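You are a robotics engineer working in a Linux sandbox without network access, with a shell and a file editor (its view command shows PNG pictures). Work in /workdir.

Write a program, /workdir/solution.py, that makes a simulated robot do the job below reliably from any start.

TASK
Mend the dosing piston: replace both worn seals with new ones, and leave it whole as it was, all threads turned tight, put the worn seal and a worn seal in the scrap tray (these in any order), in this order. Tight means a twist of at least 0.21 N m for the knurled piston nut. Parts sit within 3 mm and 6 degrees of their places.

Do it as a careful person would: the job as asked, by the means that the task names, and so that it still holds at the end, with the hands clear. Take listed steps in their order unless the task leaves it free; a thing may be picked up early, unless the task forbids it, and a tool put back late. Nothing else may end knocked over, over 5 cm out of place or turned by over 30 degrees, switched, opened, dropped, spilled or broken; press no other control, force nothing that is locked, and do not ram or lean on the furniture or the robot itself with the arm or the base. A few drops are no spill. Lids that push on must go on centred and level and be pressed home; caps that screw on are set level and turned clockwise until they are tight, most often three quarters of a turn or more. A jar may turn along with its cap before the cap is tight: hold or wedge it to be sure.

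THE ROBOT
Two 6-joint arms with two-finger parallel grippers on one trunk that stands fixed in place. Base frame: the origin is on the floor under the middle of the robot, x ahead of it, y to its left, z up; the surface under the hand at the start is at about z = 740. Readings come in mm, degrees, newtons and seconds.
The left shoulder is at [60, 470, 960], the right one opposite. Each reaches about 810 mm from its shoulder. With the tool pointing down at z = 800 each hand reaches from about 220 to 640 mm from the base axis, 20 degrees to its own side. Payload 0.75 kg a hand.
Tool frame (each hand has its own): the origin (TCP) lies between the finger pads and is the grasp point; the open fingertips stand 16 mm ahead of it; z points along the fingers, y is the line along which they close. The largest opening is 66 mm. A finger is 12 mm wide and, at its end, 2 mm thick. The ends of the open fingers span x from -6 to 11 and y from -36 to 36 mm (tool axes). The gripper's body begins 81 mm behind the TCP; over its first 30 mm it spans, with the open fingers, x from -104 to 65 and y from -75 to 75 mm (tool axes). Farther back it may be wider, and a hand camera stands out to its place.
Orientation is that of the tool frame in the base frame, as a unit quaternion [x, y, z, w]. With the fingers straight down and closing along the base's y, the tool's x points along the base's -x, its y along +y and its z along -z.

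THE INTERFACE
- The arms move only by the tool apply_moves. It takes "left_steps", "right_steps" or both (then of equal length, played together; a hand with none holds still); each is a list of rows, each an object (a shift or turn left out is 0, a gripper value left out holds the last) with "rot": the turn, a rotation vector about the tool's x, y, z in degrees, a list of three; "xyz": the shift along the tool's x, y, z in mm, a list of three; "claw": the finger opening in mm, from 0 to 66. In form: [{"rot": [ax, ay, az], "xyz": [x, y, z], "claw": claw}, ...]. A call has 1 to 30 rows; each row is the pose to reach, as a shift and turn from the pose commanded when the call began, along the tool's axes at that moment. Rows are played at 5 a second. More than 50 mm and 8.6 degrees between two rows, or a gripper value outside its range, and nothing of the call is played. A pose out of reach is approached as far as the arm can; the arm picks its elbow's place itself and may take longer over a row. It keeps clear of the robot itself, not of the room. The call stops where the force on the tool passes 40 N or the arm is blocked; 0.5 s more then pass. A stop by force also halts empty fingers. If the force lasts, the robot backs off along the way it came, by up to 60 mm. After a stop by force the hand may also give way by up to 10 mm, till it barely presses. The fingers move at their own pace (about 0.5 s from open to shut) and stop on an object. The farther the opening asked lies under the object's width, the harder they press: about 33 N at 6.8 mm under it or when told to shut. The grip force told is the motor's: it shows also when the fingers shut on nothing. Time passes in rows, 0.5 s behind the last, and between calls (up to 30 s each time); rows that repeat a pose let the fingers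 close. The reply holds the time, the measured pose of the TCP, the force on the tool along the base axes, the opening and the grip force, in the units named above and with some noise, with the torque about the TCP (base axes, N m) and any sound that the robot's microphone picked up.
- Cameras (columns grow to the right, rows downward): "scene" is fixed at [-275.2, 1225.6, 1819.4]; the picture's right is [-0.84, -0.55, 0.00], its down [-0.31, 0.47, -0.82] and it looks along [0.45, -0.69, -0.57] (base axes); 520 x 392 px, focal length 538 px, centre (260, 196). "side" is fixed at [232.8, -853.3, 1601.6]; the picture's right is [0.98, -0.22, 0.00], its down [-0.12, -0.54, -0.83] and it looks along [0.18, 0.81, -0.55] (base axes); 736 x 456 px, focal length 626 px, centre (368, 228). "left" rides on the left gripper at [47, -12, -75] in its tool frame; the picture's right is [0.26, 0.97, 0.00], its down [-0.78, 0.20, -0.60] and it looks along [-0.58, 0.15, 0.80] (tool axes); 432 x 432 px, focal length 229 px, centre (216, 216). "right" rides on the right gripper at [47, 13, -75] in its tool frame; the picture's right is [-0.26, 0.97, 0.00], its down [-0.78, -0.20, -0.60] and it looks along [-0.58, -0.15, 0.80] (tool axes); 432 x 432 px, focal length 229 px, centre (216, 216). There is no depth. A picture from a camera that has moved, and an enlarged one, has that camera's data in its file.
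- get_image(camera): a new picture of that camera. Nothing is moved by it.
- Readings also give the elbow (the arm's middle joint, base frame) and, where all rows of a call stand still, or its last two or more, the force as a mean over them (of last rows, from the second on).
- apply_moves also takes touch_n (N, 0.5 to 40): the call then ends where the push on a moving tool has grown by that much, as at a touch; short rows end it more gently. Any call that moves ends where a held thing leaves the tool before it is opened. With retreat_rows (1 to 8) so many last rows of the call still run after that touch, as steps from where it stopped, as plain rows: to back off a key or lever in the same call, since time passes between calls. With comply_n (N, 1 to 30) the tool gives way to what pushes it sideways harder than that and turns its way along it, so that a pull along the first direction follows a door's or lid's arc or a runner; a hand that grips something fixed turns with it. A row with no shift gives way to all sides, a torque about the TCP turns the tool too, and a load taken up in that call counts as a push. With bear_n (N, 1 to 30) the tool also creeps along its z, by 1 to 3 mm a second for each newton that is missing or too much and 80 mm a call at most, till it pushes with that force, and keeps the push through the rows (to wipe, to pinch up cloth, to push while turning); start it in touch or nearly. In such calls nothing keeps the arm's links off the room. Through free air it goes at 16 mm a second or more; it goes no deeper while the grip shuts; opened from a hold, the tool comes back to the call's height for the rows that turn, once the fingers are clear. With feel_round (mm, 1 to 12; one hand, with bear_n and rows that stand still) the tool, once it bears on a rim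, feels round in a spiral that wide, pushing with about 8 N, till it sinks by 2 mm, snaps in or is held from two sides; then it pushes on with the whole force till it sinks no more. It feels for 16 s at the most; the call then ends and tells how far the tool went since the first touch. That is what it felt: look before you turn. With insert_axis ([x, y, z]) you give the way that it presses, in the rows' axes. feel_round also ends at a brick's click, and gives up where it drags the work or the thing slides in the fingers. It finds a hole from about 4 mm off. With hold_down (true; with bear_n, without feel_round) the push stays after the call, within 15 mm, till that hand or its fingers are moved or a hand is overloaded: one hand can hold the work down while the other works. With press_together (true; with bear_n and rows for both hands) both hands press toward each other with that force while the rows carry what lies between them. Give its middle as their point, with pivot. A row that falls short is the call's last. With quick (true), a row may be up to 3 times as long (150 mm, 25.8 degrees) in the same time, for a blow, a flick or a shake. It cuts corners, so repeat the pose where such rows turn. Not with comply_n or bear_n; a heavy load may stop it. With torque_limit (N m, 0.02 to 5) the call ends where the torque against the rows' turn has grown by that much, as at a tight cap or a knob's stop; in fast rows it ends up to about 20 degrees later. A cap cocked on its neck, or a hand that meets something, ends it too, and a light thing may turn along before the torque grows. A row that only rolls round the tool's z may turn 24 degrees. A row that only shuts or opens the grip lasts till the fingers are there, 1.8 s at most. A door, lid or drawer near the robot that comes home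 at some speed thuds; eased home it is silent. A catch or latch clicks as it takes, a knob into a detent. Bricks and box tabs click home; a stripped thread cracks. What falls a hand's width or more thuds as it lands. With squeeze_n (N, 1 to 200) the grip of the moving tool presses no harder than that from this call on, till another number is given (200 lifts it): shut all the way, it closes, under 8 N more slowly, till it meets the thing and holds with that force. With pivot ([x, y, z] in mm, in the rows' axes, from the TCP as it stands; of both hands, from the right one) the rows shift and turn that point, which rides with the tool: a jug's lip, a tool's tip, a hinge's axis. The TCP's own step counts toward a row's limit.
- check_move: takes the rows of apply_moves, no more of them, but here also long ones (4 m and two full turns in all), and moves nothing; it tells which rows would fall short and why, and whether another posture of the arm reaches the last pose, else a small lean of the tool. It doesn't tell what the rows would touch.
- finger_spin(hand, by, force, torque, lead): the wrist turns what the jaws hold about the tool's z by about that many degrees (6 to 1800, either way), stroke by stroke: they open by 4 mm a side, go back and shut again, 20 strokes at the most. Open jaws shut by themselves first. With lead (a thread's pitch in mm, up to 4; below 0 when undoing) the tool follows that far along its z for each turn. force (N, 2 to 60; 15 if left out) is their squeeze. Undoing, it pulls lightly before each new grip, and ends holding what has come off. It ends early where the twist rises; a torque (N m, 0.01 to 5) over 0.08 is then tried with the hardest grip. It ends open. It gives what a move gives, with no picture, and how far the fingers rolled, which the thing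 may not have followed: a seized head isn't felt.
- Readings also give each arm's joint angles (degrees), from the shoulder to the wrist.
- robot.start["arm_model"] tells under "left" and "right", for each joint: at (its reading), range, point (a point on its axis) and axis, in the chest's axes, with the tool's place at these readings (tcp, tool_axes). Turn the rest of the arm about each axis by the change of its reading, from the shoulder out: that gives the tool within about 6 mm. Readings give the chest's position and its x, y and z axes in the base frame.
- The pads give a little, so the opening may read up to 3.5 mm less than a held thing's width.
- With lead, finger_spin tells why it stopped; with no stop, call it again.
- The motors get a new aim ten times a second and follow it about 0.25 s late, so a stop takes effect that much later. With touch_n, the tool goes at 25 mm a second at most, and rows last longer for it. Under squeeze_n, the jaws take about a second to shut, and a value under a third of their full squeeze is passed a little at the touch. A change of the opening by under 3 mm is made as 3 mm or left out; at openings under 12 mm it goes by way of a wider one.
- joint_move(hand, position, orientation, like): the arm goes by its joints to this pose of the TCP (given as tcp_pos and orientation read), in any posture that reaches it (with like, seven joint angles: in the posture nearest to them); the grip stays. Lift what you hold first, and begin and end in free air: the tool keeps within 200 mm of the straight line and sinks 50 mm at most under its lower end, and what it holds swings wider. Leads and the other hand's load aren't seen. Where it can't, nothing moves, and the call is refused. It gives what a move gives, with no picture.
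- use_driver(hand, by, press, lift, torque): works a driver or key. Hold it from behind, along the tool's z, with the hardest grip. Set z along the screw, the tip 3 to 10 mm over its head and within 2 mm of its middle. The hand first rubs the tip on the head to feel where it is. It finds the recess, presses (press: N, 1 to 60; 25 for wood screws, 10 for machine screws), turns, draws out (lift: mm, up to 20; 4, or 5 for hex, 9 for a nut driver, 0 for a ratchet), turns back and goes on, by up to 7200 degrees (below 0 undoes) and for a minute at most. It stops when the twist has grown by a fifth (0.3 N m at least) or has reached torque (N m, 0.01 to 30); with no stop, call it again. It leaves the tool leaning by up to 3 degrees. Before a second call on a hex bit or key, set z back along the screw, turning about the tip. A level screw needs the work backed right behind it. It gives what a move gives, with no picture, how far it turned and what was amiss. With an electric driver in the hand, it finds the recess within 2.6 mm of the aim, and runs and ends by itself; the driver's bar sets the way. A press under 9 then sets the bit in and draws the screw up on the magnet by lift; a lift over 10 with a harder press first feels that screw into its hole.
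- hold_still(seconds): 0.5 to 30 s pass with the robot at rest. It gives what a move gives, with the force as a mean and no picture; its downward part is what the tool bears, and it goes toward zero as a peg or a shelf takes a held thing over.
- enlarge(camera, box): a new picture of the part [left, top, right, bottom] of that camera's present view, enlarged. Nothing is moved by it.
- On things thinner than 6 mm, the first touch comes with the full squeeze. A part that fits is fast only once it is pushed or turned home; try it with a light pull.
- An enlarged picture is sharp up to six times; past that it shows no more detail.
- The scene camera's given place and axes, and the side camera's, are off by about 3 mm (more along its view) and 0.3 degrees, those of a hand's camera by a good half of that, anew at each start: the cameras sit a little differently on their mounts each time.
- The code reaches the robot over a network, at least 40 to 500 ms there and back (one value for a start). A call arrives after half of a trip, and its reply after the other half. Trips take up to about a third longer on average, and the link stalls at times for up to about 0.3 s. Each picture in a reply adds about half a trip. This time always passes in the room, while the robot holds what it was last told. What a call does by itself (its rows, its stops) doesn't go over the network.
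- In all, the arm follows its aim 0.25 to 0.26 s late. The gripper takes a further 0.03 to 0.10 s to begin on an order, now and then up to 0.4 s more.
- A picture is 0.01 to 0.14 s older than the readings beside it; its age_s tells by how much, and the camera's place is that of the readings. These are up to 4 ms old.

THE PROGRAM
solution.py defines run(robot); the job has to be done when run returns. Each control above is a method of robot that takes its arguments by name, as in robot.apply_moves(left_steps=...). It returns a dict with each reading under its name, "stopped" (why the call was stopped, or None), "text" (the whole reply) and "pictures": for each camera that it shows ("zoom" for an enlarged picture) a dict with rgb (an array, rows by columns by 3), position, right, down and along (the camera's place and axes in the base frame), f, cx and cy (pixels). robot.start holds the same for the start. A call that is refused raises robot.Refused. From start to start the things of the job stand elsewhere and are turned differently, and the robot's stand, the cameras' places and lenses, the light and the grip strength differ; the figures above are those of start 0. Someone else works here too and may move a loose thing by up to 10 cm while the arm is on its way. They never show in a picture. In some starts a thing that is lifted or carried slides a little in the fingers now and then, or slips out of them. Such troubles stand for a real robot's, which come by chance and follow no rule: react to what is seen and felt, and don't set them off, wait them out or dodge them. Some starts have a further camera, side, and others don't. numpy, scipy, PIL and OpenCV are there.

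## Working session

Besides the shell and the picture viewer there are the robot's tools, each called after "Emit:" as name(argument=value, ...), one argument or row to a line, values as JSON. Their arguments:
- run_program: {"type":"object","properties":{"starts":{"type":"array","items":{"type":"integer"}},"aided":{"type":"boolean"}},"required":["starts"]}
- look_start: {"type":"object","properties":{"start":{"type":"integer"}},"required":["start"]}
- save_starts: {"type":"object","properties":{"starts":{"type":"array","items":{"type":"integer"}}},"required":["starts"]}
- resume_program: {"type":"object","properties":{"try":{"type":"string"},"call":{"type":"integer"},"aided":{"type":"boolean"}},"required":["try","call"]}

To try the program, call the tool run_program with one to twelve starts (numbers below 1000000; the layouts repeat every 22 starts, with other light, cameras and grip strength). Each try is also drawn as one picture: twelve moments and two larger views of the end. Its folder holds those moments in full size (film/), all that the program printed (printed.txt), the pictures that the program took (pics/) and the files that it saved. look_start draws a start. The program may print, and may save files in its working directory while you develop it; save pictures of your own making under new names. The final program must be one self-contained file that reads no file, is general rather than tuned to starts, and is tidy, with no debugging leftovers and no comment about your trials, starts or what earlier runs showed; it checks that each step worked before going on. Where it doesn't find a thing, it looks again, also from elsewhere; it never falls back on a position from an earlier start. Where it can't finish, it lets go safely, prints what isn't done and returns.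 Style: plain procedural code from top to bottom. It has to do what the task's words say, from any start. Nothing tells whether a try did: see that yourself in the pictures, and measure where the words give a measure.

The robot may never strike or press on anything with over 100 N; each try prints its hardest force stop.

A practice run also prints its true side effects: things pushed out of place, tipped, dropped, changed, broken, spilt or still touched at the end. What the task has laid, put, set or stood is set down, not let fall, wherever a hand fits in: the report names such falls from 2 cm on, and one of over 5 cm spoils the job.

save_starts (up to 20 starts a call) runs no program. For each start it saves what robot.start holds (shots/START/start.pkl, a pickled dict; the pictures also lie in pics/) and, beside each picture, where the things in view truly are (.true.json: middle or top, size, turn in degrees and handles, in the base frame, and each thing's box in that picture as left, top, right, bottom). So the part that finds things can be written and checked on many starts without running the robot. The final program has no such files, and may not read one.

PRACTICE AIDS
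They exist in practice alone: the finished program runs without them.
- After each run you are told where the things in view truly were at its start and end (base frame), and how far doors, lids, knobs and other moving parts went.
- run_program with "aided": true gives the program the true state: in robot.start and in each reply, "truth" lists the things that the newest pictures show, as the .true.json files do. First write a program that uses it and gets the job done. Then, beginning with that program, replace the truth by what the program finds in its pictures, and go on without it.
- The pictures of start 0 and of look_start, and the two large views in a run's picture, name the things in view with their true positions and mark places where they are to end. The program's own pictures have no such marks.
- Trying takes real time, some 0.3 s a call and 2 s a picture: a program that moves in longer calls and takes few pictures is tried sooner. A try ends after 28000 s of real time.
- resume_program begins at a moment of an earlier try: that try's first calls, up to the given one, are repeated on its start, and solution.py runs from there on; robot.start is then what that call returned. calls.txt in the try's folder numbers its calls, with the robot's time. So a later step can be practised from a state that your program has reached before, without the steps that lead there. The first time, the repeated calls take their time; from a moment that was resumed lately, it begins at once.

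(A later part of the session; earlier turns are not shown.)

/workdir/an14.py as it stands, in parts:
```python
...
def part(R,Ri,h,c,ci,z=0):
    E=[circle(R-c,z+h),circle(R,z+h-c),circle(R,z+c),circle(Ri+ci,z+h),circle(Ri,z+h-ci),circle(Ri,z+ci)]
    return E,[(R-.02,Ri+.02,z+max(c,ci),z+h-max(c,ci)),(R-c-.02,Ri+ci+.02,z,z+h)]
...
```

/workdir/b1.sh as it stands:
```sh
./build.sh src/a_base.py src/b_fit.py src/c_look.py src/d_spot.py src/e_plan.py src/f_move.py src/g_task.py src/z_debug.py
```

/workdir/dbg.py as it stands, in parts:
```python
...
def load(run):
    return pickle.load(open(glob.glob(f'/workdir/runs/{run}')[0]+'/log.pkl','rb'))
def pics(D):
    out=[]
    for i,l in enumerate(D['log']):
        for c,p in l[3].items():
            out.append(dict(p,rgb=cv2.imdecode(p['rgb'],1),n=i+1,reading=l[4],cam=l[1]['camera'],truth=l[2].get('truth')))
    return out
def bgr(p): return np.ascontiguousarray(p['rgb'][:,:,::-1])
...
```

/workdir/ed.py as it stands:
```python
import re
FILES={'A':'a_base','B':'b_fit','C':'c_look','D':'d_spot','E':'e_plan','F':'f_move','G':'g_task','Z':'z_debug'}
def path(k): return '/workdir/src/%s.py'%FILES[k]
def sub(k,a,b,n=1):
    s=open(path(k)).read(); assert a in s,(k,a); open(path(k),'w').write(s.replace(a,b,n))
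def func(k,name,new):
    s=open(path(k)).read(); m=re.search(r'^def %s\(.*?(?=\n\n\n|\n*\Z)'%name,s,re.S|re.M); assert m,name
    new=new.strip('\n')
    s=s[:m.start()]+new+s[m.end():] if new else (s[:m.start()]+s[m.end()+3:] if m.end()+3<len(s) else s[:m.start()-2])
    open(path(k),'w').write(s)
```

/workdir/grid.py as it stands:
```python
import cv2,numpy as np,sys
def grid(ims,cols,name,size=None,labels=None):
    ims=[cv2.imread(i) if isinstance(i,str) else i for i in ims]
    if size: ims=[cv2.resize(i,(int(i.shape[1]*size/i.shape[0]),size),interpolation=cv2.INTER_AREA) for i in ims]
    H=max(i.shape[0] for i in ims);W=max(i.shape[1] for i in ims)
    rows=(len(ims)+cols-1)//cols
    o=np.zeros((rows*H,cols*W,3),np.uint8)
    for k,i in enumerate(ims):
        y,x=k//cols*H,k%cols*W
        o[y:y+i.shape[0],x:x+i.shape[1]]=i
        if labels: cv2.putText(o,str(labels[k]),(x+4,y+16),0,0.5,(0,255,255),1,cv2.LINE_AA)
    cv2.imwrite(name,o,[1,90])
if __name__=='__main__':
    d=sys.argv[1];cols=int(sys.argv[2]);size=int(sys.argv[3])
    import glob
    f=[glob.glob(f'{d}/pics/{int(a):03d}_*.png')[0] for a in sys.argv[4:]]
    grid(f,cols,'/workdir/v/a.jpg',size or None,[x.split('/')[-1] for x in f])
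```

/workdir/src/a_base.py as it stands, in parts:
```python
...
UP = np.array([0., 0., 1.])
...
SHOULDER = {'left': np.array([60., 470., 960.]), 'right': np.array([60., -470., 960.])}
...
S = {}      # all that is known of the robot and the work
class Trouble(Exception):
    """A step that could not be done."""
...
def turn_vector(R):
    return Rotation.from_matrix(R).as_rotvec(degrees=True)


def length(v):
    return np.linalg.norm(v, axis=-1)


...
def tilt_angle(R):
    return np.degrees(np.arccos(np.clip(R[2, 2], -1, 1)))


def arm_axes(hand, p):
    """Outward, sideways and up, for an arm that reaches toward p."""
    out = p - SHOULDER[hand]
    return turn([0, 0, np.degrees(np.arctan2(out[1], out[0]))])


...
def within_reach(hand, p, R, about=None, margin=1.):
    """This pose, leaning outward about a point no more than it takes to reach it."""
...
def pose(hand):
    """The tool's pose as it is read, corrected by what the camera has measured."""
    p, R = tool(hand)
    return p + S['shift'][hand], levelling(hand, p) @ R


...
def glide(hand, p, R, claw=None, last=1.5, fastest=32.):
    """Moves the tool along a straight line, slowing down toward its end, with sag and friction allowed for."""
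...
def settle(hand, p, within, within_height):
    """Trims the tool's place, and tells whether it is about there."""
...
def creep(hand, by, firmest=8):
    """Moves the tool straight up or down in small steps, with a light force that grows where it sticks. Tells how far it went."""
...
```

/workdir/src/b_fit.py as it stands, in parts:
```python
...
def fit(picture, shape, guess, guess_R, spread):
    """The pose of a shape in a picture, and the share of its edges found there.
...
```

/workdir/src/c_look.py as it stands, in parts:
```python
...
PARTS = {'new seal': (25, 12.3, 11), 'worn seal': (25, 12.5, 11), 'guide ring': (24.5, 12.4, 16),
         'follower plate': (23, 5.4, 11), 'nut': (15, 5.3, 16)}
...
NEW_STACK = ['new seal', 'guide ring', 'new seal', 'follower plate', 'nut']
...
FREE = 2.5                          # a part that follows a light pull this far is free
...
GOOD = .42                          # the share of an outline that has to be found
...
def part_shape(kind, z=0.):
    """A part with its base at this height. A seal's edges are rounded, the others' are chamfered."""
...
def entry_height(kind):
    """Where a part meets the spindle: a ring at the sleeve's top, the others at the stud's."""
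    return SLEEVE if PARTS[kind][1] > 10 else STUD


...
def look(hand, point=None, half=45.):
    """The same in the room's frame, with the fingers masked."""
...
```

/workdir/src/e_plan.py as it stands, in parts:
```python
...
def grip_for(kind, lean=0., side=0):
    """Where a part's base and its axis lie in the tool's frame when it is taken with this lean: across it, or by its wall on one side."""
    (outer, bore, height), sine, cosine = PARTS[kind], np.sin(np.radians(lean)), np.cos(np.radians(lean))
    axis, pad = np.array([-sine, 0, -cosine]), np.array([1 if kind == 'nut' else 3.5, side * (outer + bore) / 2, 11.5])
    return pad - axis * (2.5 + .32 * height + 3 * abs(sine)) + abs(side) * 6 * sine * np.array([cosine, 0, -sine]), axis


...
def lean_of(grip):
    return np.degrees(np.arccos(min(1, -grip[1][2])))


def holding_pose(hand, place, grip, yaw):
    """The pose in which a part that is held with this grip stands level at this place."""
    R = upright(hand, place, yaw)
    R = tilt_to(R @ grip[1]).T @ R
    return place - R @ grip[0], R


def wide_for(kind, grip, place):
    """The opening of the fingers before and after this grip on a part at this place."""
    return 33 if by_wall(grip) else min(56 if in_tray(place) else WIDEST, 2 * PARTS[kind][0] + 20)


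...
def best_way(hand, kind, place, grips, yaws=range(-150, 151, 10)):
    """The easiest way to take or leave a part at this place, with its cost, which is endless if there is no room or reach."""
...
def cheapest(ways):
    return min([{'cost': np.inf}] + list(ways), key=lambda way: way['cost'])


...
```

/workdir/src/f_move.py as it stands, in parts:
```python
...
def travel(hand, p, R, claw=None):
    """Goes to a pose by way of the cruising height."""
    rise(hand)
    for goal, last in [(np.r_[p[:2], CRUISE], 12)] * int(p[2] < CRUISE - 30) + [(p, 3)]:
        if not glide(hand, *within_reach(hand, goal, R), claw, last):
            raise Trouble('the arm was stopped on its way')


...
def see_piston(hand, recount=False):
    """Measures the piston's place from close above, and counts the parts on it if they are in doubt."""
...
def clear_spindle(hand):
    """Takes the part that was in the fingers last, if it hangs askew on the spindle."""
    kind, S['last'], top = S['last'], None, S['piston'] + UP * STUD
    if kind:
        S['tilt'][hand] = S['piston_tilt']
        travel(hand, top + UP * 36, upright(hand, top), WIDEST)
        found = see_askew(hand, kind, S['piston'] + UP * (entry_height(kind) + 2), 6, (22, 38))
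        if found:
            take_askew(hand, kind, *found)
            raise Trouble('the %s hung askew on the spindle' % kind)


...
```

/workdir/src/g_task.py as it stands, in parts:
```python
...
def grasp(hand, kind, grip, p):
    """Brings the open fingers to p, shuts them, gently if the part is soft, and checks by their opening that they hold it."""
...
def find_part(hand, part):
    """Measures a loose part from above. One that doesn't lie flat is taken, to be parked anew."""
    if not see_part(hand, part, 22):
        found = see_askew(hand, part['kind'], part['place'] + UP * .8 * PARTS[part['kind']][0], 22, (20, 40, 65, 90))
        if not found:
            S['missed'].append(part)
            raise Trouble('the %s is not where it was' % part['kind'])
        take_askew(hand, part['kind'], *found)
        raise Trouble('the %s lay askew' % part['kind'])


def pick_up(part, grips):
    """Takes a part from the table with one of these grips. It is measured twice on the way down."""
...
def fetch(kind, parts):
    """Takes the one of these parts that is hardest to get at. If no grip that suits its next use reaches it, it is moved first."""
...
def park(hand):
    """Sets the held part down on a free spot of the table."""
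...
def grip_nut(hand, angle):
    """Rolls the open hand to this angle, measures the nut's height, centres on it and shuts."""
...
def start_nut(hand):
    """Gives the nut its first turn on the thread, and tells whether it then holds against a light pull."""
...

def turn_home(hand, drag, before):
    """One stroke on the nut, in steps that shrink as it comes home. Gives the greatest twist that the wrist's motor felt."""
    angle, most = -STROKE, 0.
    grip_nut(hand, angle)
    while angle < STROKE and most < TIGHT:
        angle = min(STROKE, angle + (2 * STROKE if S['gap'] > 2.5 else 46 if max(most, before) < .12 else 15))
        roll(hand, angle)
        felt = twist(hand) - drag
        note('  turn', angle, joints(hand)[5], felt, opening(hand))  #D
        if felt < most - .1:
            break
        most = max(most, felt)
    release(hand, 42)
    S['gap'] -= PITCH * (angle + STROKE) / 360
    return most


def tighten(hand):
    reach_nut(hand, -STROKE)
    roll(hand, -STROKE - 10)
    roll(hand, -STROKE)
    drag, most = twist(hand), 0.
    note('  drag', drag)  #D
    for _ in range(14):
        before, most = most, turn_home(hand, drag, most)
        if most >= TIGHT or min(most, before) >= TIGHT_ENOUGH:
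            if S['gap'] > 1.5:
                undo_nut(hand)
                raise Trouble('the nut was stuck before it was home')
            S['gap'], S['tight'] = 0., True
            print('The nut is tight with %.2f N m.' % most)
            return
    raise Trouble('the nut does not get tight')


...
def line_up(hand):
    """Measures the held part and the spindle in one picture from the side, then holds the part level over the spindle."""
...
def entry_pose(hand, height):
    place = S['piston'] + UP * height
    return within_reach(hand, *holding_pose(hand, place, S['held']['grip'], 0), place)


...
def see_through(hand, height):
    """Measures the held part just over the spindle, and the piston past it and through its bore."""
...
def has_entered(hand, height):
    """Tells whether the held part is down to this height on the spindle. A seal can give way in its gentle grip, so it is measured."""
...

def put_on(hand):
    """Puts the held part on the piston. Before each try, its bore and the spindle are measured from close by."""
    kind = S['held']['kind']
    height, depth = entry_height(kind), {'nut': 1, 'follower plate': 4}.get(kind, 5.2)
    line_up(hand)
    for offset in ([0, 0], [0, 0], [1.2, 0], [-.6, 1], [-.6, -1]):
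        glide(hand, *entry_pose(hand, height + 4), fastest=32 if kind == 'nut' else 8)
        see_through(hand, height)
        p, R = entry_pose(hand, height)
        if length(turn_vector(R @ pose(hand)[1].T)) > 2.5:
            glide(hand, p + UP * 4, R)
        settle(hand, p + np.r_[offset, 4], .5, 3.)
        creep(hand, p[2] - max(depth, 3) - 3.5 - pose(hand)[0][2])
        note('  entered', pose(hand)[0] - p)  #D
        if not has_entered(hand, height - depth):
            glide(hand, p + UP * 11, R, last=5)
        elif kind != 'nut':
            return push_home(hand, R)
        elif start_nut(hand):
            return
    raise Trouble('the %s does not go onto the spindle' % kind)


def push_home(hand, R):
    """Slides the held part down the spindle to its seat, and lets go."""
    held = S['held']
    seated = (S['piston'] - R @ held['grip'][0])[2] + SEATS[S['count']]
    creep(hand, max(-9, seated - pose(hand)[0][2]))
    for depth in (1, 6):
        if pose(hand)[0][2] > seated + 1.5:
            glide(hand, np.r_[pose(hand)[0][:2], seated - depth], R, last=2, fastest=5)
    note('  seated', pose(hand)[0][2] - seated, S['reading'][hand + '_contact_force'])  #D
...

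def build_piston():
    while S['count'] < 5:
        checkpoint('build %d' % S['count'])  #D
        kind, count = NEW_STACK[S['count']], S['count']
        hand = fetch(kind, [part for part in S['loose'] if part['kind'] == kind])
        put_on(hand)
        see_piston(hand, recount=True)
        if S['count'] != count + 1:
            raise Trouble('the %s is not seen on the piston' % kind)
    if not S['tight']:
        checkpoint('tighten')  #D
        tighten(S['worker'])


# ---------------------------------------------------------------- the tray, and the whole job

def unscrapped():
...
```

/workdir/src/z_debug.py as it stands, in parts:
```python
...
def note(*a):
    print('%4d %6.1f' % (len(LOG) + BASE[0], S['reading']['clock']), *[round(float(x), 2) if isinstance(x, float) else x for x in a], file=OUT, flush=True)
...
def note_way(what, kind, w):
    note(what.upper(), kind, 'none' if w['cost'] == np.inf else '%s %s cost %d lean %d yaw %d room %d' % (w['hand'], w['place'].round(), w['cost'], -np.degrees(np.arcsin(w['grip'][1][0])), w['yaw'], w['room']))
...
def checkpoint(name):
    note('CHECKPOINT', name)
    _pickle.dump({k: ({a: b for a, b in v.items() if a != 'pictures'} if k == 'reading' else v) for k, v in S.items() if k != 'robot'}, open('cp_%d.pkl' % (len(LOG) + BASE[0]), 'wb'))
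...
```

```bash
cd /workdir && head -70 runs/032_start10/log.txt | sed 's/  */ /g' | cut -c1-150; python3 - <<'E'
import pickle
L=pickle.load(open('runs/032_start10/log.pkl','rb'))['log']
last=None
for i,l in enumerate(L):
    for x in l[2].get('truth',[]) or []:
        if x['name']=='knurled piston nut':
            if last is None or abs(x['tilt']-last)>15: print(i+450,x); last=x['tilt']
E
```

```text
 449 630.0 CHECKPOINT build 4
 449 630.0 PICK nut left [267. 157. 739.] cost 28 lean 0 yaw -90 room 18
 453 639.8 measure failed [-12.14 -9.62 -5.83] [ 1.68 -1.01] 0.36
 454 639.8 askew nut [-10.43 -6.4 1.25] 90.83 0.8
 454 639.8 ASKEW nut left [256. 151. 752.] cost 149 lean 22 yaw -106 room 13
 459 656.2 again [-2.74 1.1 -0.52] 89.76 0.82
 461 658.9 settled 1 [ 0.01 -0.43 -0.97]
 462 660.2 shut nut 29.1 33.5 [ 0.51 -1.03 -1.07]
 462 660.2 TROUBLE the nut lay askew
 467 664.2 crept 10 [ 1. -0.4 9.1] 0 -2.4
 475 678.7 leaflet 411 [186.25 6.24 0. ] -5.0 229.67
 475 678.7 tray 0.9881034 [352.54 225.29 738.89] 38.0
 475 678.7 spotted worn seal [308.54 9.29 738.89] 0.88
 475 678.7 spotted worn seal [564.54 289.29 738.89] 0.82
 475 678.7 PARK nut left [499. 229. 739.] cost 90 lean -23 yaw -10 room 22
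 477 684.5 spot [np.float64(0.0)]
 486 695.1 crept -19.86 [-0.1 0.7 -7.5] 6 12.1
 486 695.1 down [ 1.48 -0.35 0.36]
 492 701.8 askew nut [-4.21 2.26 0.46] 19.16 0.24
 495 708.3 stack [0.24 0.26 0.24 0.29 0.62 0.41 0.4 0.39 0.39 0.39 0.39]
 495 708.3 measure [0.02 0.23 0.05] [-0.06 -0.02] 0.62 [-1.49 -0.79 0.69]
 501 726.6 leaflet 457 [183.92 -21.85 0. ] -4.0 257.81
 501 726.6 tray 0.9878606 [352.56 225.52 738.94] 38.0
 501 726.6 spotted nut [512.56 225.52 738.94] 0.89
 501 726.6 spotted worn seal [308.56 9.52 738.94] 0.89
 501 726.6 spotted worn seal [564.56 287.52 738.94] 0.84
 501 726.6 CHECKPOINT build 4
 501 726.6 PICK nut left [513. 226. 739.] cost 4 lean 0 yaw 30 room 20
 504 733.2 measure [-4.24 -4.6 1.12] [ 0.6 -0.1] 0.73 [-2.06 -0.98 0.69]
 506 734.9 measure [-0.13 -0.21 -0.01] [ 0.16 -0.09] 0.74 [-2.24 -0.98 0.69]
 507 736.7 settled 0 [0.71 0.27 1.54]
 508 738.0 shut nut 28.9 33.0 [-0.29 0.57 1.74]
 512 743.0 held [ 1.67 0.25 21.06] [0.67 0.25 1.94] [-0.09 -0.06] 0.78
 512 743.0 measure [ 0.17 -0.34 0.81] [0.26 0.05] 0.64 [-1.65 -1.01 0.68]
 515 746.2 held [ 1.8 0.22 20.91] [ 0.14 -0.02 -0.16] [-0.31 -0.11] 0.76
 515 746.2 through [-0.41 -0.22 0.01] [-0.26 -0.06] 0.71
 515 746.2 settled 0 [-0.38 -0.07 0.24]
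 519 750.0 crept -10.74 [ 0.2 -0.6 -10.6] 0 -0.4
 519 750.0 entered [-0.18 -0.67 -6.36]
 520 752.0 started 0.05
 527 757.5 crept 10 [-0.1 0.4 9.2] 5.0 -3.0
 530 764.3 held [ 1.81 0.2 20.87] [ 0.01 -0.03 -0.04] [-0.26 0.04] 0.76
 530 764.3 through [-0.16 -0.22 -0.02] [-0.24 -0.05] 0.71
 535 768.8 settled 5 [0.13 0.13 1.08]
 540 772.7 crept -11.58 [ 0.1 -0.3 -10.8] 1.0 -0.5
 540 772.7 entered [ 0.23 -0.17 -5.72]
 541 774.7 started 0.07
 546 778.7 crept 10 [ 1.7 -0.7 10.4] 3.0 -1.5
 549 785.5 held [ 1.85 0.23 20.88] [0.04 0.04 0.01] [-0.33 -0.06] 0.76
 549 785.5 through [ 0.18 -0.31 -0. ] [-0.22 -0.03] 0.71
 550 786.9 settled 1 [ 0.17 0.31 -1.94]
 556 791.6 crept -8.56 [ -1.4 -0.4 -12.5] 6.0 0.1
 556 791.6 entered [ -0.03 -0.09 -10.44]
 557 793.6 started 0.01
 563 798.3 crept 10 [ 0.9 -0.4 13. ] 2 -2.1
 566 805.0 held [ 1.83 0.21 20.93] [-0.03 -0.02 0.05] [-0.27 -0.01] 0.76
 566 805.0 through [ 0.32 -0.13 0.04] [-0.24 -0.06] 0.71
 573 811.1 settled 7 [-0.18 -0.52 0.41]
 579 815.8 crept -10.91 [ 0.7 -0.4 -10.8] 1 0.3
 579 815.8 entered [-0.08 0.08 -6.39]
 580 817.7 started 0.04
 587 823.2 crept 10 [0.3 0.6 8.9] 3.0 -1.8
 590 830.0 held [ 1.83 0.19 20.96] [ 0. -0.02 0.03] [-0.27 0. ] 0.77
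 590 830.0 through [-0.23 -0.34 -0.07] [-0.22 -0.02] 0.72
 591 831.5 settled 1 [0.06 0.38 0.98]
 598 836.9 crept -11.48 [ 0.5 0.2 -13. ] 1 -1.2
 598 836.9 entered [-0.04 -0.42 -8.02]
 599 838.9 started 0.04
 606 844.3 crept 10 [0. 0.5 9.8] 4.0 -2.5
 607 845.4 TROUBLE the nut does not go onto the spindle
450 {'name': 'knurled piston nut', 'centre': [254.0, 147.0, 754.0], 'size': [30.0, 29.0, 16.0], 'yaw': -72.0, 'tilt': 90, 'foot_top_z': [740.0, 769.0]}
470 {'name': 'knurled piston nut', 'centre': [436.0, 125.0, 1029.0], 'size': [30.0, 29.0, 16.0], 'yaw': -73.0, 'tilt': 111, 'foot_top_z': [1012.0, 1045.0]}
478 {'name': 'knurled piston nut', 'centre': [498.0, 228.0, 915.0], 'size': [30.0, 29.0, 16.0], 'yaw': 51.0, 'tilt': 130, 'foot_top_z': [899.0, 931.0]}
508 {'name': 'knurled piston nut', 'centre': [506.0, 220.0, 748.0], 'size': [30.0, 29.0, 16.0], 'yaw': 52.0, 'tilt': 180, 'foot_top_z': [740.0, 756.0]}
1022 {'name': 'knurled piston nut', 'centre': [440.0, 113.0, 879.0], 'size': [30.0, 29.0, 16.0], 'yaw': -153.0, 'tilt': 161, 'foot_top_z': [865.0, 893.0]}
1038 {'name': 'knurled piston nut', 'centre': [499.0, 228.0, 748.0], 'size': [30.0, 29.0, 16.0], 'yaw': 9.0, 'tilt': 178, 'foot_top_z': [740.0, 757.0]}
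```

```bash
cd /workdir && cat > an32.py <<'E'
from dbg import *
D=load('032_start10'); P={p['n']+449:p for p in pics(D)}
D2=load('031_start10'); P2={p['n']:p for p in pics(D2)}
print(sorted(P)[:30]); print([n for n in P2 if 400<n<435])
ims=[bgr(P[n]) for n in (454,459,504,506,512,515)]+[bgr(P2[n]) for n in P2 if 403<n<414][:2]
grid(ims,4,'v/a.jpg',432,[str(i) for i in range(len(ims))])
E
python3 an32.py
```

```text
[453, 454, 459, 471, 473, 475, 477, 492, 495, 497, 499, 501, 504, 506, 512, 515, 530, 549, 566, 590, 612, 614, 616, 618, 633, 635, 638, 640, 642, 645]
[403, 407, 409, 417, 419, 421, 423, 426, 428]
```

View /workdir/v/a.jpg

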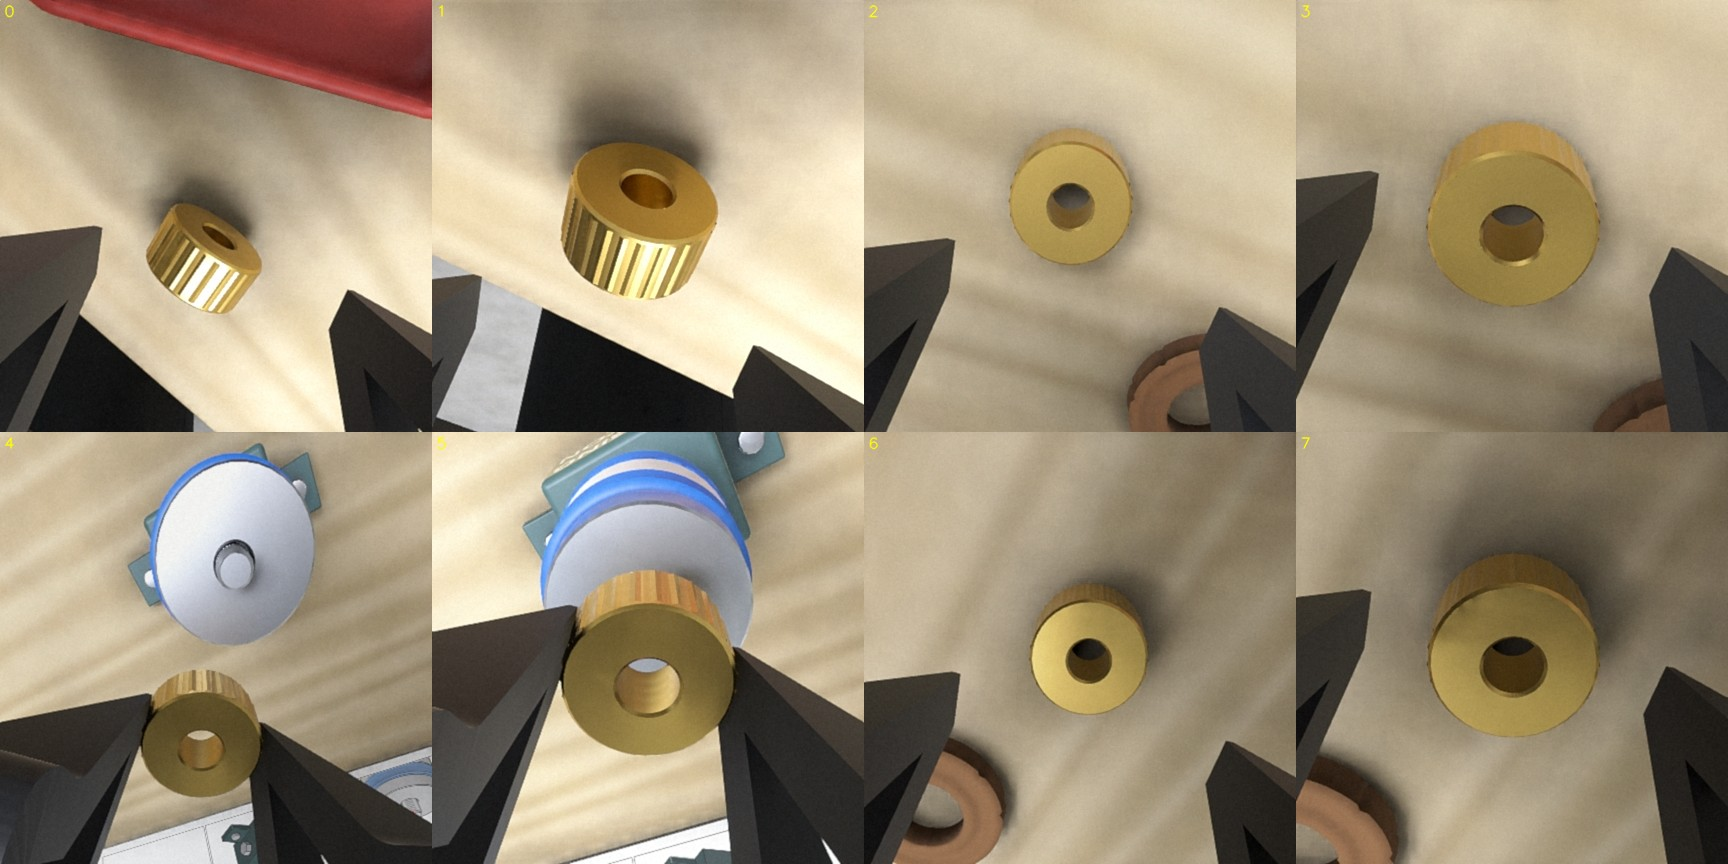

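```bash
cd /workdir && for d in runs/02[5-9]* runs/03[01]*; do grep -B1 -A1 "started" $d/log.txt | sed 's/  */ /g' | awk -v d=$d '/entered/{e=$0} /crept 10/{print substr(d,6), e, "|", $0}' | cut -c1-120; done; echo; grep -h "slipped" runs/02[2-9]*/log.txt runs/03[01]*/log.txt | sed 's/.*TROUBLE//' | sort | uniq -c; ls -d runs/02[2-9]* runs/03[01]* | wc -l
```

```text
030_start21  384 627.6 entered [ 0.67 0.14 -4.06] |  389 634.2 crept 10 [-0.3 0.1 0.2] 8.0 -12.7
031_start12  395 614.3 entered [ 0.24 -0.27 -4.78] |  400 620.4 crept 10 [-0.4 0.1 0.3] 8.0 -12.9
031_start13  369 469.7 entered [ 0.03 -1.16 -4.67] |  374 474.6 crept 10 [-0.2 0.3 0.5] 8.0 -8.5
031_start14  373 470.4 entered [ 1.6 -0.34 -5.33] |  378 475.3 crept 10 [-0.2 0.1 0.3] 8.0 -12.0
031_start4  429 597.4 entered [ 0.1 -0.43 -3.91] |  434 602.7 crept 10 [-0.4 0.1 0.4] 8.0 -7.8
031_start5  365 632.5 entered [ 0.26 -0.12 -4.09] |  370 639.7 crept 10 [-0.3 0.1 -0.1] 8.0 -8.7
031_start6  419 581.5 entered [-0.03 0.16 -3.38] |  424 587.1 crept 10 [-0.3 0.1 0. ] 8.0 -7.3
031_start9  396 599.1 entered [-0.07 0.22 -5.4 ] |  401 605.1 crept 10 [-0.5 0. 0.1] 8.0 -11.8

      3  the follower plate slipped out of the fingers
      1  the guide ring slipped out of the fingers
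      2  the new seal slipped out of the fingers
      5  the nut slipped out of the fingers
      1  the worn seal slipped out of the fingers
30
```

```bash
cd /workdir && cat > e41.py <<'E'
from ed import *
func('G','take_askew','''
def take_askew(hand, kind, middle, axes, face=UP):
    """Takes a tilted part across its level diameter, leaning toward the face that is to come up.

    The grip that is noted sets it down near enough to flat for it to settle so."""
    (outer, _, height), pad, end = PARTS[kind], np.array([3.5, 0, 9]), np.sign(axes[:, 2] @ face)
    x, y, z = end * axes[:, 2] @ arm_axes(hand, middle)
    heading, tilt = np.degrees([np.arctan2(y, x), np.arccos(z)])
    ways = [(best_way(hand, kind, middle, [(pad, grip_for(kind, side * lean)[1])], [yaw]), max(0, tilt - lean - 45) ** 2 / 15)
            for lean in range(0, 40, 4) for side, yaw in ((-1, heading), (1, heading % 360 - 180))]
    way = cheapest(dict(way, cost=way['cost'] + extra) for way, extra in ways)
    note_way('askew', kind, way)  #D
    if way['cost'] == np.inf:
        raise Trouble('there is no way to take the tilted ' + kind)
    travel(hand, *holding_pose(hand, middle + UP * 40, way['grip'], way['yaw']), wide_for(kind, way['grip'], middle))
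    middle, axes, quality = fit(look(hand, middle, 45), part_shape(kind, -height / 2), middle, axes, [12, 12, 6, 8, 8, 8])
    note('  again', middle - way['place'], tilt_angle(axes), quality)  #D
    if quality < GOOD:
        raise Trouble('the tilted %s is not seen' % kind)
    p, R = within_reach(hand, *holding_pose(hand, middle, way['grip'], way['yaw']))
    glide(hand, p + UP, R)
    x, _, z = -end * axes[:, 2] @ R
    rest = np.clip(np.arctan2(x, z), -np.pi / 4, np.pi / 4)
    axis = grip_for(kind, np.degrees(np.arctan2(x, z) - rest))[1]
    grasp(hand, kind, (pad - axis * (outer * abs(np.sin(rest)) + height / 2 * np.cos(rest)), axis), p)
''')
sub('G',"take_askew(hand, part['kind'], *found)","take_askew(hand, part['kind'], *found, part.get('face', UP))")
sub('G','''def turn_home(''','''def turn_over(hand):
    """The nut's faces look alike, but it takes the thread one way round only. Sets it on its side, to be laid on its other face."""
    park(hand)
    hand = pick_up(S['loose'][-1], dict.fromkeys(SHOULDER, [grip_for('nut', lean) for lean in (40, 44)]))
    (base, axis), (outer, _, height) = S['held']['grip'], PARTS['nut']
    side = grip_for('nut', lean_of((base, axis)) - 78)[1]
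    S['held']['meant'] = (base + axis * height / 2 - side * outer, side)
    park(hand)
    S['loose'][-1]['face'] = -pose(hand)[1] @ axis


def turn_home(''')
func('G','put_on','''
def put_on(hand):
    """Puts the held part on the piston. Before each try, its bore and the spindle are measured from close by.

    Tells whether it is on: a nut that goes over the stud twice and does not take is not."""
    kind, refusals = S['held']['kind'], 0
    height, depth = entry_height(kind), {'nut': 1, 'follower plate': 4}.get(kind, 5.2)
    line_up(hand)
    for offset in ([0, 0], [0, 0], [1.2, 0], [-.6, 1], [-.6, -1]):
        glide(hand, *entry_pose(hand, height + 4), fastest=32 if kind == 'nut' else 8)
        see_through(hand, height)
        p, R = entry_pose(hand, height)
        if length(turn_vector(R @ pose(hand)[1].T)) > 2.5:
            glide(hand, p + UP * 4, R)
        settle(hand, p + np.r_[offset, 4], .5, 3.)
        creep(hand, p[2] - max(depth, 3) - 3.5 - pose(hand)[0][2])
        note('  entered', pose(hand)[0] - p)  #D
        deep = pose(hand)[0][2] < p[2] - 3
        if not has_entered(hand, height - depth):
            glide(hand, p + UP * 11, R, last=5)
        elif kind != 'nut':
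            push_home(hand, R)
            return True
        elif start_nut(hand):
            return True
        elif deep and refusals:
            return False
        else:
            refusals += deep
    raise Trouble('the %s does not go onto the spindle' % kind)
''')
sub('G','''        put_on(hand)
        see_piston''','''        if not put_on(hand):
            turn_over(hand)
            continue
        see_piston''')
E
python3 e41.py && bash b1.sh; grep -n CHECKPOINT runs/032_start10/log.txt | head -4; echo "032_start10 501" > resume.txt; ls runs/032_start10 | head -30; head -3 runs/032_start10/calls.txt
```

```text
1: 449  630.0 CHECKPOINT build 4
27: 501  726.6 CHECKPOINT build 4
88: 642  905.7 CHECKPOINT build 4
149: 788 1090.1 CHECKPOINT build 4
calls.txt
cp_1059.pkl
cp_1192.pkl
cp_1336.pkl
cp_1477.pkl
cp_1610.pkl
cp_1740.pkl
cp_1887.pkl
cp_2026.pkl
cp_2166.pkl
cp_449.pkl
cp_501.pkl
cp_642.pkl
cp_788.pkl
cp_922.pkl
film
film.png
log.pkl
log.txt
pics
printed.txt
solution.py
1 2.1 s joint_move
2 5.9 s apply_moves
3 6.6 s joint_move
```

Emit:
resume_program(
  try="032_start10",
  call=501,
  aided=true,
)

```text
start 10: the program ran to its end; ended at 1184 s after 320 calls; force stops 0; side effects: none; picture: runs/033_start10/film.png
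truly, at the start (base frame, mm): new seal middle [485.0, -15.0, 745.0], turned -97.0 degrees; guide ring middle [442.0, 113.0, 834.0], turned -90.0 degrees; new seal middle [404.0, 12.0, 745.0], turned -171.0 degrees; follower plate middle [442.0, 113.0, 858.0], turned -90.0 degrees; knurled piston nut middle [442.0, 113.0, 872.0], turned -90.0 degrees; worn seal middle [442.0, 113.0, 820.0], turned -90.0 degrees; worn seal middle [442.0, 113.0, 847.0], turned -90.0 degrees; scrap top [348.0, 220.0, 744.0], turned -53.0 degrees; scrap tray middle [348.0, 220.0, 754.0], turned -53.0 degrees; white spares box left front ear middle [330.0, -165.0, 741.0], turned to -0.0 degrees (shut 90.0, open 0.0); coil plug middle [377.0, 393.0, 754.0], turned -90.0 degrees; knurled coil nut middle [312.0, 393.0, 748.0], turned 90.0 degrees; bronze silencer middle [454.0, 417.0, 770.0], turned -90.0 degrees; white spares box left side middle [422.0, -165.0, 741.0], turned to -0.0 degrees (shut 90.0, open 0.0); pressure gauge middle [510.0, 417.0, 778.0], turned -90.0 degrees; coil plug middle [377.0, 453.0, 754.0], turned -90.0 degrees
truly, at the end (base frame, mm): new seal middle [442.0, 112.0, 820.0], turned 109.0 degrees; guide ring middle [442.0, 112.0, 834.0], turned -84.0 degrees; new seal middle [442.0, 112.0, 847.0], turned -152.0 degrees; follower plate middle [442.0, 113.0, 858.0], turned -150.0 degrees; knurled piston nut middle [442.0, 112.0, 872.0], turned -26.0 degrees; worn seal middle [372.0, 229.0, 749.0], turned -67.0 degrees; worn seal middle [332.0, 195.0, 749.0], turned -40.0 degrees; scrap top [351.0, 208.0, 744.0], turned -53.0 degrees; knurled coil nut middle [312.0, 453.0, 748.0], turned 90.0 degrees; seal tin middle [322.0, -483.0, 750.0], turned -78.0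 degrees; knurled coil nut middle [312.0, 513.0, 748.0], turned 90.0 degrees; knurled coil nut middle [312.0, 393.0, 748.0], turned 90.0 degrees; coil plug middle [377.0, 453.0, 754.0], turned -90.0 degrees; coil plug middle [377.0, 513.0, 754.0], turned -90.0 degrees; coil plug middle [377.0, 393.0, 754.0], turned -90.0 degrees; white spares box right front ear middle [330.0, -380.0, 741.0], turned to -0.0 degrees (shut 90.0, open 0.0)
truly, parts that move: white spares box left front ear turns from 90 (shut) to 0 (open) degrees: -0 at the start, -0 to -0 on the way, -0 at the end; white spares box left side turns from 90 (shut) to 0 (open) degrees: -0 at the start, -0 to -0 on the way, -0 at the end; white spares box right front ear turns from 90 (shut) to 0 (open) degrees: -0 at the start, -0 to -0 on the way, -0 at the end; white spares box left back ear turns from 90 (shut) to 0 (open) degrees: 0 at the start, 0 to 0 on the way, 0 at the end; white spares box left lid wing turns from 90 (shut) to 0 (open) degrees: 0 at the start, 0 to 0 on the way, 0 at the end; white spares box wall top turns from 90 (shut) to 0 (open) degrees: -0 at the start, -0 to -0 on the way, -0 at the end; white spares box inner wall turns from 90 (shut) to 0 (open) degrees: -0 at the start, -0 to -0 on the way, -0 at the end; white spares box front wall turns from 90 (shut) to 0 (open) degrees: -0 at the start, -0 to -0 on the way, -0 at the end
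Trouble: the nut lay askew. Taking stock again.
The nut is tight with 0.37 N m.
The piston is mended and the worn seals are in the scrap tray.
```

```bash
cd /workdir && grep -v "settled\|leaflet\|  tray \|held\|through\|  turn" runs/033_start10/log.txt | sed 's/  */ /g' | cut -c1-130 | head -70
```

```text
 501 726.6 CHECKPOINT build 4
 501 726.6 PICK nut left [513. 226. 739.] cost 4 lean 0 yaw 30 room 20
 504 732.0 measure [-4.41 -3.8 1.13] [ 0.73 -0.1 ] 0.75 [-2.18 -1.04 0.69]
 506 733.8 measure [-0. -0.41 0.04] [ 0.06 -0.09] 0.75 [-2.28 -0.99 0.69]
 508 737.0 shut nut 28.9 32.8 [-0.85 0.37 1.38]
 512 741.9 measure [ 0.34 -0.62 0.41] [0.19 0.27] 0.62 [-1.44 -1.12 0.68]
 519 748.9 crept -11.64 [ 0.8 0. -10.8] 0 -1.2
 519 748.9 entered [ 0.42 0.02 -5.66]
 520 750.9 started 0.03
 525 754.8 crept 10 [0.5 0.6 3.3] 8.0 -2.7
 534 766.9 crept -10.92 [ 0.5 0. -12.3] 0 -1.0
 534 766.9 entered [ 0.45 -0.45 -7.88]
 535 768.9 started 0.0
 541 773.6 crept 10 [ 0.7 -1.5 8.6] 2.0 -2.8
 543 775.8 PARK nut left [499. 230. 739.] cost 18 lean 0 yaw 0 room 20
 545 781.6 spot [np.float64(0.0)]
 552 789.7 crept -16.04 [ 2.2 -1.4 -0.3] 6.0 7.8
 552 789.7 down [0.66 0.06 3.74]
 554 791.4 PICK nut left [499. 230. 739.] cost 184 lean 39 yaw -40 room 14
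 559 799.6 measure [-5.9 -5.95 -1.41] [-0.13 -0.33] 0.8 [-1.49 -0.77 0.69]
 559 799.6 PICK nut left [493. 224. 738.] cost 182 lean 39 yaw -80 room 14
 564 806.5 measure [ 1.14 4.09 -0.81] [0.21 0. ] 0.87 [-1.67 -0.87 0.69]
 566 808.4 measure [-0.78 -0.02 0.48] [-0.03 -0.05] 0.85 [-1.67 -0.81 0.69]
 569 812.3 shut nut 28.6 33.3 [-0.01 -0.27 0.1 ]
 571 815.0 PARK nut left [283. 86. 739.] cost 140 lean -37 yaw -10 room 20
 573 819.4 spot [np.float64(0.0)]
 581 830.3 crept -16.99 [ 0.1 0.1 -2.2] 6 9.6
 581 830.3 down [ 1.42 -1.51 2.79]
 583 832.1 CHECKPOINT build 4
 583 832.1 PICK nut left [284. 84. 739.] cost 0 lean 0 yaw 0 room 23
 588 838.6 measure failed [ 2.78 -5.56 -8.59] [ 0.86 -0.35] 0.29
 589 838.6 askew nut [-2.55 -3.89 0.87] 90.19 0.83
 589 838.6 ASKEW nut left [282. 80. 752.] cost 124 lean 4 yaw -11 room 21
 594 854.3 again [-0.62 -0.09 -0.11] 90.22 0.82
 596 858.1 shut nut 29.1 33.5 [-1.1 1.43 -0.22]
 596 858.1 TROUBLE the nut lay askew
 603 863.5 crept 10 [-0.3 -0.2 9.6] 2 -1.9
 611 879.9 spotted worn seal [308.32 9.34 739.35] 0.89
 611 879.9 spotted worn seal [564.32 287.34 739.35] 0.85
 611 879.9 PARK nut left [300. 97. 739.] cost 154 lean -40 yaw -30 room 20
 613 887.1 spot [np.float64(0.0)]
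 622 897.9 crept -18.06 [-0.7 -0.4 -3.8] 6 11.5
 622 897.9 down [ 0.56 -1.32 2.26]
 628 905.0 askew nut [-6.95 -0.7 0.51] 28.13 0.24
 630 910.8 stack [0.27 0.26 0.31 0.33 0.63 0.42 0.4 0.39 0.39 0.39 0.39]
 630 910.8 measure [ 0.11 0.07 -0.48] [-0.01 0.09] 0.63 [-1.42 -0.85 0.68]
 636 929.4 spotted nut [300.43 87.41 738.87] 0.93
 636 929.4 spotted worn seal [308.43 11.41 738.87] 0.89
 636 929.4 spotted worn seal [566.43 289.41 738.87] 0.84
 636 929.4 CHECKPOINT build 4
 636 929.4 PICK nut left [300. 87. 739.] cost 1 lean 0 yaw -10 room 20
 639 937.6 measure [-1.5 -0.98 -0.15] [ 0.86 -0.37] 0.8 [-2.2 -1.38 0.68]
 641 939.3 measure [0. 0.4 0.14] [-0. -0.] 0.79 [-2.2 -1.37 0.68]
 643 942.4 shut nut 27.8 33.4 [0.09 0.3 1.52]
 647 947.1 measure [ 0.58 -0.33 0.56] [0.1 0.01] 0.64 [-1.49 -0.93 0.68]
 666 963.6 crept -11.9 [ 0.2 -0.6 -9.7] 8 9.5
 666 963.6 entered [ 0.36 -1.06 -4.3 ]
 667 965.6 started 0.07
 671 968.7 crept 10 [-0.4 -0.1 0. ] 8.0 -5.1
 676 976.8 stack [0.34 0.33 0.29 0.48 0.47 0.43 0.43 0.5 0.56 0.63 0.58]
 676 976.8 measure [ 0.13 -1.04 -0.47] [ 0.72 -0.24] 0.63 [-2.12 -1.16 0.69]
 676 976.8 CHECKPOINT tighten
 678 982.5 measure [-0.01 -0.16 0.1 ] [-0.11 0.08] 0.63 [-1.98 -1.15 0.68]
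 682 991.1 drag 0.02
 684 992.1 nut [-0.5 -0.21 8.11] 0.77 [-1.11 0.51 24.44] [-0.1 0.04]
 687 995.5 shut nut 28.9 33.1 [ 0.09 0.57 -0.9 ]
 692 1003.6 nut [-0.35 -0.25 6.78] 0.74 [-0.81 -0.29 27.04] [ 0.1 -0.1]
 694 1006.1 shut nut 29.1 33.1 [-0.26 0.9 1.24]
 699 1014.2 nut [-0.3 -0.17 5.32] 0.73 [-1.61 0.41 26.24] [0.1 0.47]
 702 1017.5 shut nut 28.2 32.6 [ 0.28 -0.88 0.8 ]
```

```bash
cd /workdir && cat > an33.py <<'E'
import pickle,sys,numpy as np
run,name=sys.argv[1],sys.argv[2]
L=pickle.load(open(f'runs/{run}/log.pkl','rb'))['log']; base=int(open(f'runs/{run}/log.txt').read().split()[0]) if len(sys.argv)>3 else 0
last=None
for i,l in enumerate(L):
    for x in l[2].get('truth',[]) or []:
        if x['name']==name:
            c=np.array(x['centre'])
            if last is None or np.linalg.norm(c-last[0])>1.5 or abs(x['yaw']-last[2])>1: print('since',last and last[1],'at',i+1+base,c,x['yaw'],x['tilt'])
            last=(c,i+1+base,x['yaw'])
E
python3 an33.py 033_start10 'scrap tray' r;  grep -v "settled\|leaflet\|  tray [0-9]\|held\|through\|  turn" runs/033_start10/log.txt | sed 's/  */ /g' | cut -c1-130 | tail -32
```

```text
since None at 502 [348. 220. 754.] -53.0 0
since 778 at 779 [350. 214. 754.] -54.0 0
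since 804 at 805 [351. 209. 754.] -53.0 0
since 806 at 807 [351. 208. 754.] -53.0 0
 714 1036.2 nut [-0.38 -0.08 3. ] 0.74 [-0.41 -0.29 23.84] [0.25 0.65]
 719 1041.0 shut nut 28.9 33.2 [ 0.27 -0.17 -0.29]
 724 1049.1 nut [-0.29 0.12 1.89] 0.71 [ 0.39 -1.19 22.24] [0.29 0.91]
 727 1052.4 shut nut 29.1 33.1 [-0.22 0.64 1.52]
 738 1064.3 nut [-0.29 -0.32 0.69] 0.72 [-1.11 -0.69 22.74] [-0.04 1.44]
 740 1066.8 shut nut 28.3 33.1 [ 0.28 -0.02 -0.97]
 750 1075.7 CHECKPOINT scrap
 750 1075.7 PICK worn seal left [566. 289. 739.] cost 6 lean 0 yaw -40 room 26
 755 1084.5 measure [-5.72 -7.57 1.49] [0.99 0.38] 0.85 [-2.78 -1.84 0.68]
 757 1086.3 measure [-0.27 0.3 0.06] [-0.01 0.21] 0.83 [-2.7 -2.04 0.67]
 762 1092.7 shut worn seal 46.4 5.1 [ 0.34 -0.69 -0.05]
 766 1098.8 tray rim [-2.79 -3.79 -1.68] [ 0. -0. -3.38] 0.79
 766 1098.8 TRAY worn seal left [375. 238. 743.] cost 195 lean 0 yaw 40 room 5
 769 1102.0 tray rim [-1.48 2.1 -1.12] [-0.01 0.03 0.24] 0.95
 777 1109.9 crept -17.71 [ 1.1 -1.2 -6.1] 6 16.0
 777 1109.9 down [ 0.37 0.06 -0.39]
 779 1111.7 CHECKPOINT scrap
 779 1111.7 PICK worn seal left [308. 11. 739.] cost 0 lean 0 yaw 0 room 52
 784 1120.7 measure [-0.88 -6.21 -0.86] [0.19 0.32] 0.88 [-2.51 -2.36 0.66]
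 786 1122.5 measure [-0.29 1.12 -0.11] [-0.19 0.37] 0.82 [-2.09 -2.37 0.65]
 788 1126.5 shut worn seal 47.9 4.6 [-0.41 0.88 0.67]
 792 1132.4 tray rim [ 4.74 -7.05 -1.55] [ 0.01 0. -0.89] 0.76
 792 1132.4 TRAY worn seal left [332. 201. 743.] cost 197 lean 0 yaw 50 room 5
 795 1135.8 tray rim [ 0.13 1.19 -1.78] [-0.03 0.06 0.3 ] 0.83
 803 1143.9 crept -16.21 [ 1.8 -1.5 -4.9] 6 14.2
 803 1143.9 down [ 1.32 -0.02 -0.69]
 811 1152.6 askew worn seal [-0.38 -0.47 1.08] 26.28 0.47
 814 1159.7 stack [0.4 0.4 0.35 0.53 0.53 0.63 0.56 0.5 0.4 0.4 0.33]
 814 1159.7 measure [ 0.15 0. -0.34] [0.02 0.02] 0.63 [-1.98 -1.17 0.68]
 820 1178.1 spotted worn seal [334.46 196.49 742.72] 0.88
 820 1178.1 spotted worn seal [376.46 230.49 742.72] 0.88
 821 1183.5 END real 371 s, cpu 54 s
```

```bash
cd /workdir && cat calls.py | head -20; python3 - <<'E'
import pickle,numpy as np
np.set_printoptions(precision=1,suppress=True,linewidth=200)
L=pickle.load(open('runs/033_start10/log.pkl','rb'))['log']
for i,l in enumerate(L):
    n=i+502
    if 769<=n<=781 or 801<=n<=807:
        r=l[4]; t={x['name']+str(k):x['centre'] for k,x in enumerate(l[2].get('truth') or []) if x['name'] in('scrap tray','worn seal') and x['centre'][0]<400 and x['centre'][1]>100}
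        print(n,l[0],np.array(r['left_tcp_pos']),r['left_gripper_width'],np.array(r['left_contact_force']),list(t.values()))
E
```

```text
from dbg import *
import sys
use(globals(),'a_base')
D=load(sys.argv[1]); a,b=int(sys.argv[2]),int(sys.argv[3]); h=sys.argv[4] if len(sys.argv)>4 else 'left'
for i in range(a,b+1):
    c,args,r,_,_=D['log'][i-1]
    if 'clock' not in r: print(i,c); continue
    rows=args.get(h+'_steps',[]); l=rows[-1] if rows else {}
    print(i,c[:5],len(rows),np.array(l.get('xyz',[0,0,0])).round(1),np.array(l.get('rot',[0,0,0])).round(1),l.get('claw'),'|',np.array(r[h+'_tcp_pos']),np.delete(r[h+'_joint angles'],2),r[h+'_contact_force'],r[h+'_gripper_width'],r['stopped'] or '')
769 get_image [377.5 237.6 814.9] 46.0 [ 0.6 -0.2  0.6] [[371.0, 235.0, 798.0], [348.0, 220.0, 754.0]]
770 apply_moves [377.5 237.6 814.9] 46.0 [ 0.6 -0.2  0.6] [[370.0, 238.0, 773.0], [348.0, 220.0, 754.0]]
771 apply_moves [376.2 239.9 789.5] 46.0 [ 0.2 -0.9  1.6] [[370.0, 239.0, 750.0], [348.0, 220.0, 754.0]]
772 apply_moves [375.9 241.2 766.1] 46.0 [-0.3  0.8  4.2] [[370.0, 239.0, 749.0], [348.0, 220.0, 754.0]]
773 apply_moves [376.1 241.4 765.2] 46.0 [-3.3  2.8  9.6] [[370.0, 239.0, 749.0], [348.0, 220.0, 754.0]]
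774 apply_moves [376.1 241.4 765. ] 46.2 [-2.6  2.6  9.7] [[370.0, 238.0, 749.0], [349.0, 219.0, 754.0]]
775 apply_moves [376.1 240.8 763.5] 46.2 [-3.4  2.3 10.4] [[370.0, 238.0, 749.0], [349.0, 219.0, 754.0]]
776 apply_moves [376.6 240.4 761.5] 46.4 [-2.9  2.  10.1] [[371.0, 238.0, 749.0], [349.0, 219.0, 754.0]]
777 apply_moves [376.8 240.3 760.8] 46.2 [-1.7  1.9 11.2] [[371.0, 238.0, 749.0], [349.0, 219.0, 754.0]]
778 apply_moves [377. 240. 760.] 46.0 [-3.7  4.3 16. ] [[371.0, 237.0, 750.0], [349.0, 219.0, 754.0]]
779 apply_moves [376.9 239.8 760.1] 46.0 [-0.6  0.9  3.2] [[372.0, 233.0, 749.0], [350.0, 214.0, 754.0]]
780 apply_moves [377.1 239.7 760.3] 55.9 [-1.6  0.6  1.1] [[371.0, 235.0, 749.0], [350.0, 214.0, 754.0]]
781 apply_moves [377.6 238.5 790.8] 55.9 [ 0.   0.5 -2.1] [[371.0, 235.0, 749.0], [350.0, 214.0, 754.0]]
801 apply_moves [336.  203.  761.3] 47.9 [-2.  2.  8.] [[372.0, 234.0, 749.0], [332.0, 200.0, 749.0], [351.0, 213.0, 754.0]]
802 apply_moves [336.4 202.6 760. ] 47.9 [-2.   1.4  8.1] [[372.0, 234.0, 749.0], [332.0, 200.0, 749.0], [351.0, 213.0, 754.0]]
803 apply_moves [336.5 202.5 759.8] 47.9 [-1.5  1.9 10.1] [[372.0, 234.0, 749.0], [332.0, 200.0, 749.0], [351.0, 213.0, 754.0]]
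804 apply_moves [336.7 202.4 759.7] 47.9 [-3.5  3.4 14.2] [[372.0, 234.0, 749.0], [332.0, 200.0, 750.0], [351.0, 213.0, 754.0]]
805 apply_moves [336.4 202.4 760. ] 47.9 [-1.   1.3  1. ] [[372.0, 231.0, 749.0], [332.0, 197.0, 749.0], [351.0, 209.0, 754.0]]
806 apply_moves [336.6 202.3 760.1] 55.8 [-0.5  0.4  0.1] [[372.0, 231.0, 749.0], [332.0, 197.0, 749.0], [351.0, 210.0, 754.0]]
807 apply_moves [336.3 202.6 760.2] 55.8 [-1.7  1.7  0.6] [[372.0, 229.0, 749.0], [332.0, 195.0, 749.0], [351.0, 208.0, 754.0]]
```

```bash
cd /workdir && cat > e42.py <<'E'
from ed import *
sub('G','''            return
    raise Trouble('the nut does not get tight')''','''            return
    grip_nut(hand, 0)
    if creep(hand, 10) > FREE:
        S['count'], S['gap'] = 4, 0.
        return turn_over(hand)
    raise Trouble('the nut does not get tight')''')
func('G','build_piston','''
def build_piston():
    while not S['tight']:
        checkpoint('build %d' % S['count'])  #D
        if S['count'] == 5:
            tighten(S['worker'])
            continue
        kind, count = NEW_STACK[S['count']], S['count']
        hand = fetch(kind, [part for part in S['loose'] if part['kind'] == kind])
        if not put_on(hand):
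            turn_over(hand)
            continue
        see_piston(hand, recount=True)
        if S['count'] != count + 1:
            raise Trouble('the %s is not seen on the piston' % kind)
''')
E
python3 e42.py && bash b1.sh
```

```text
(no output)
```

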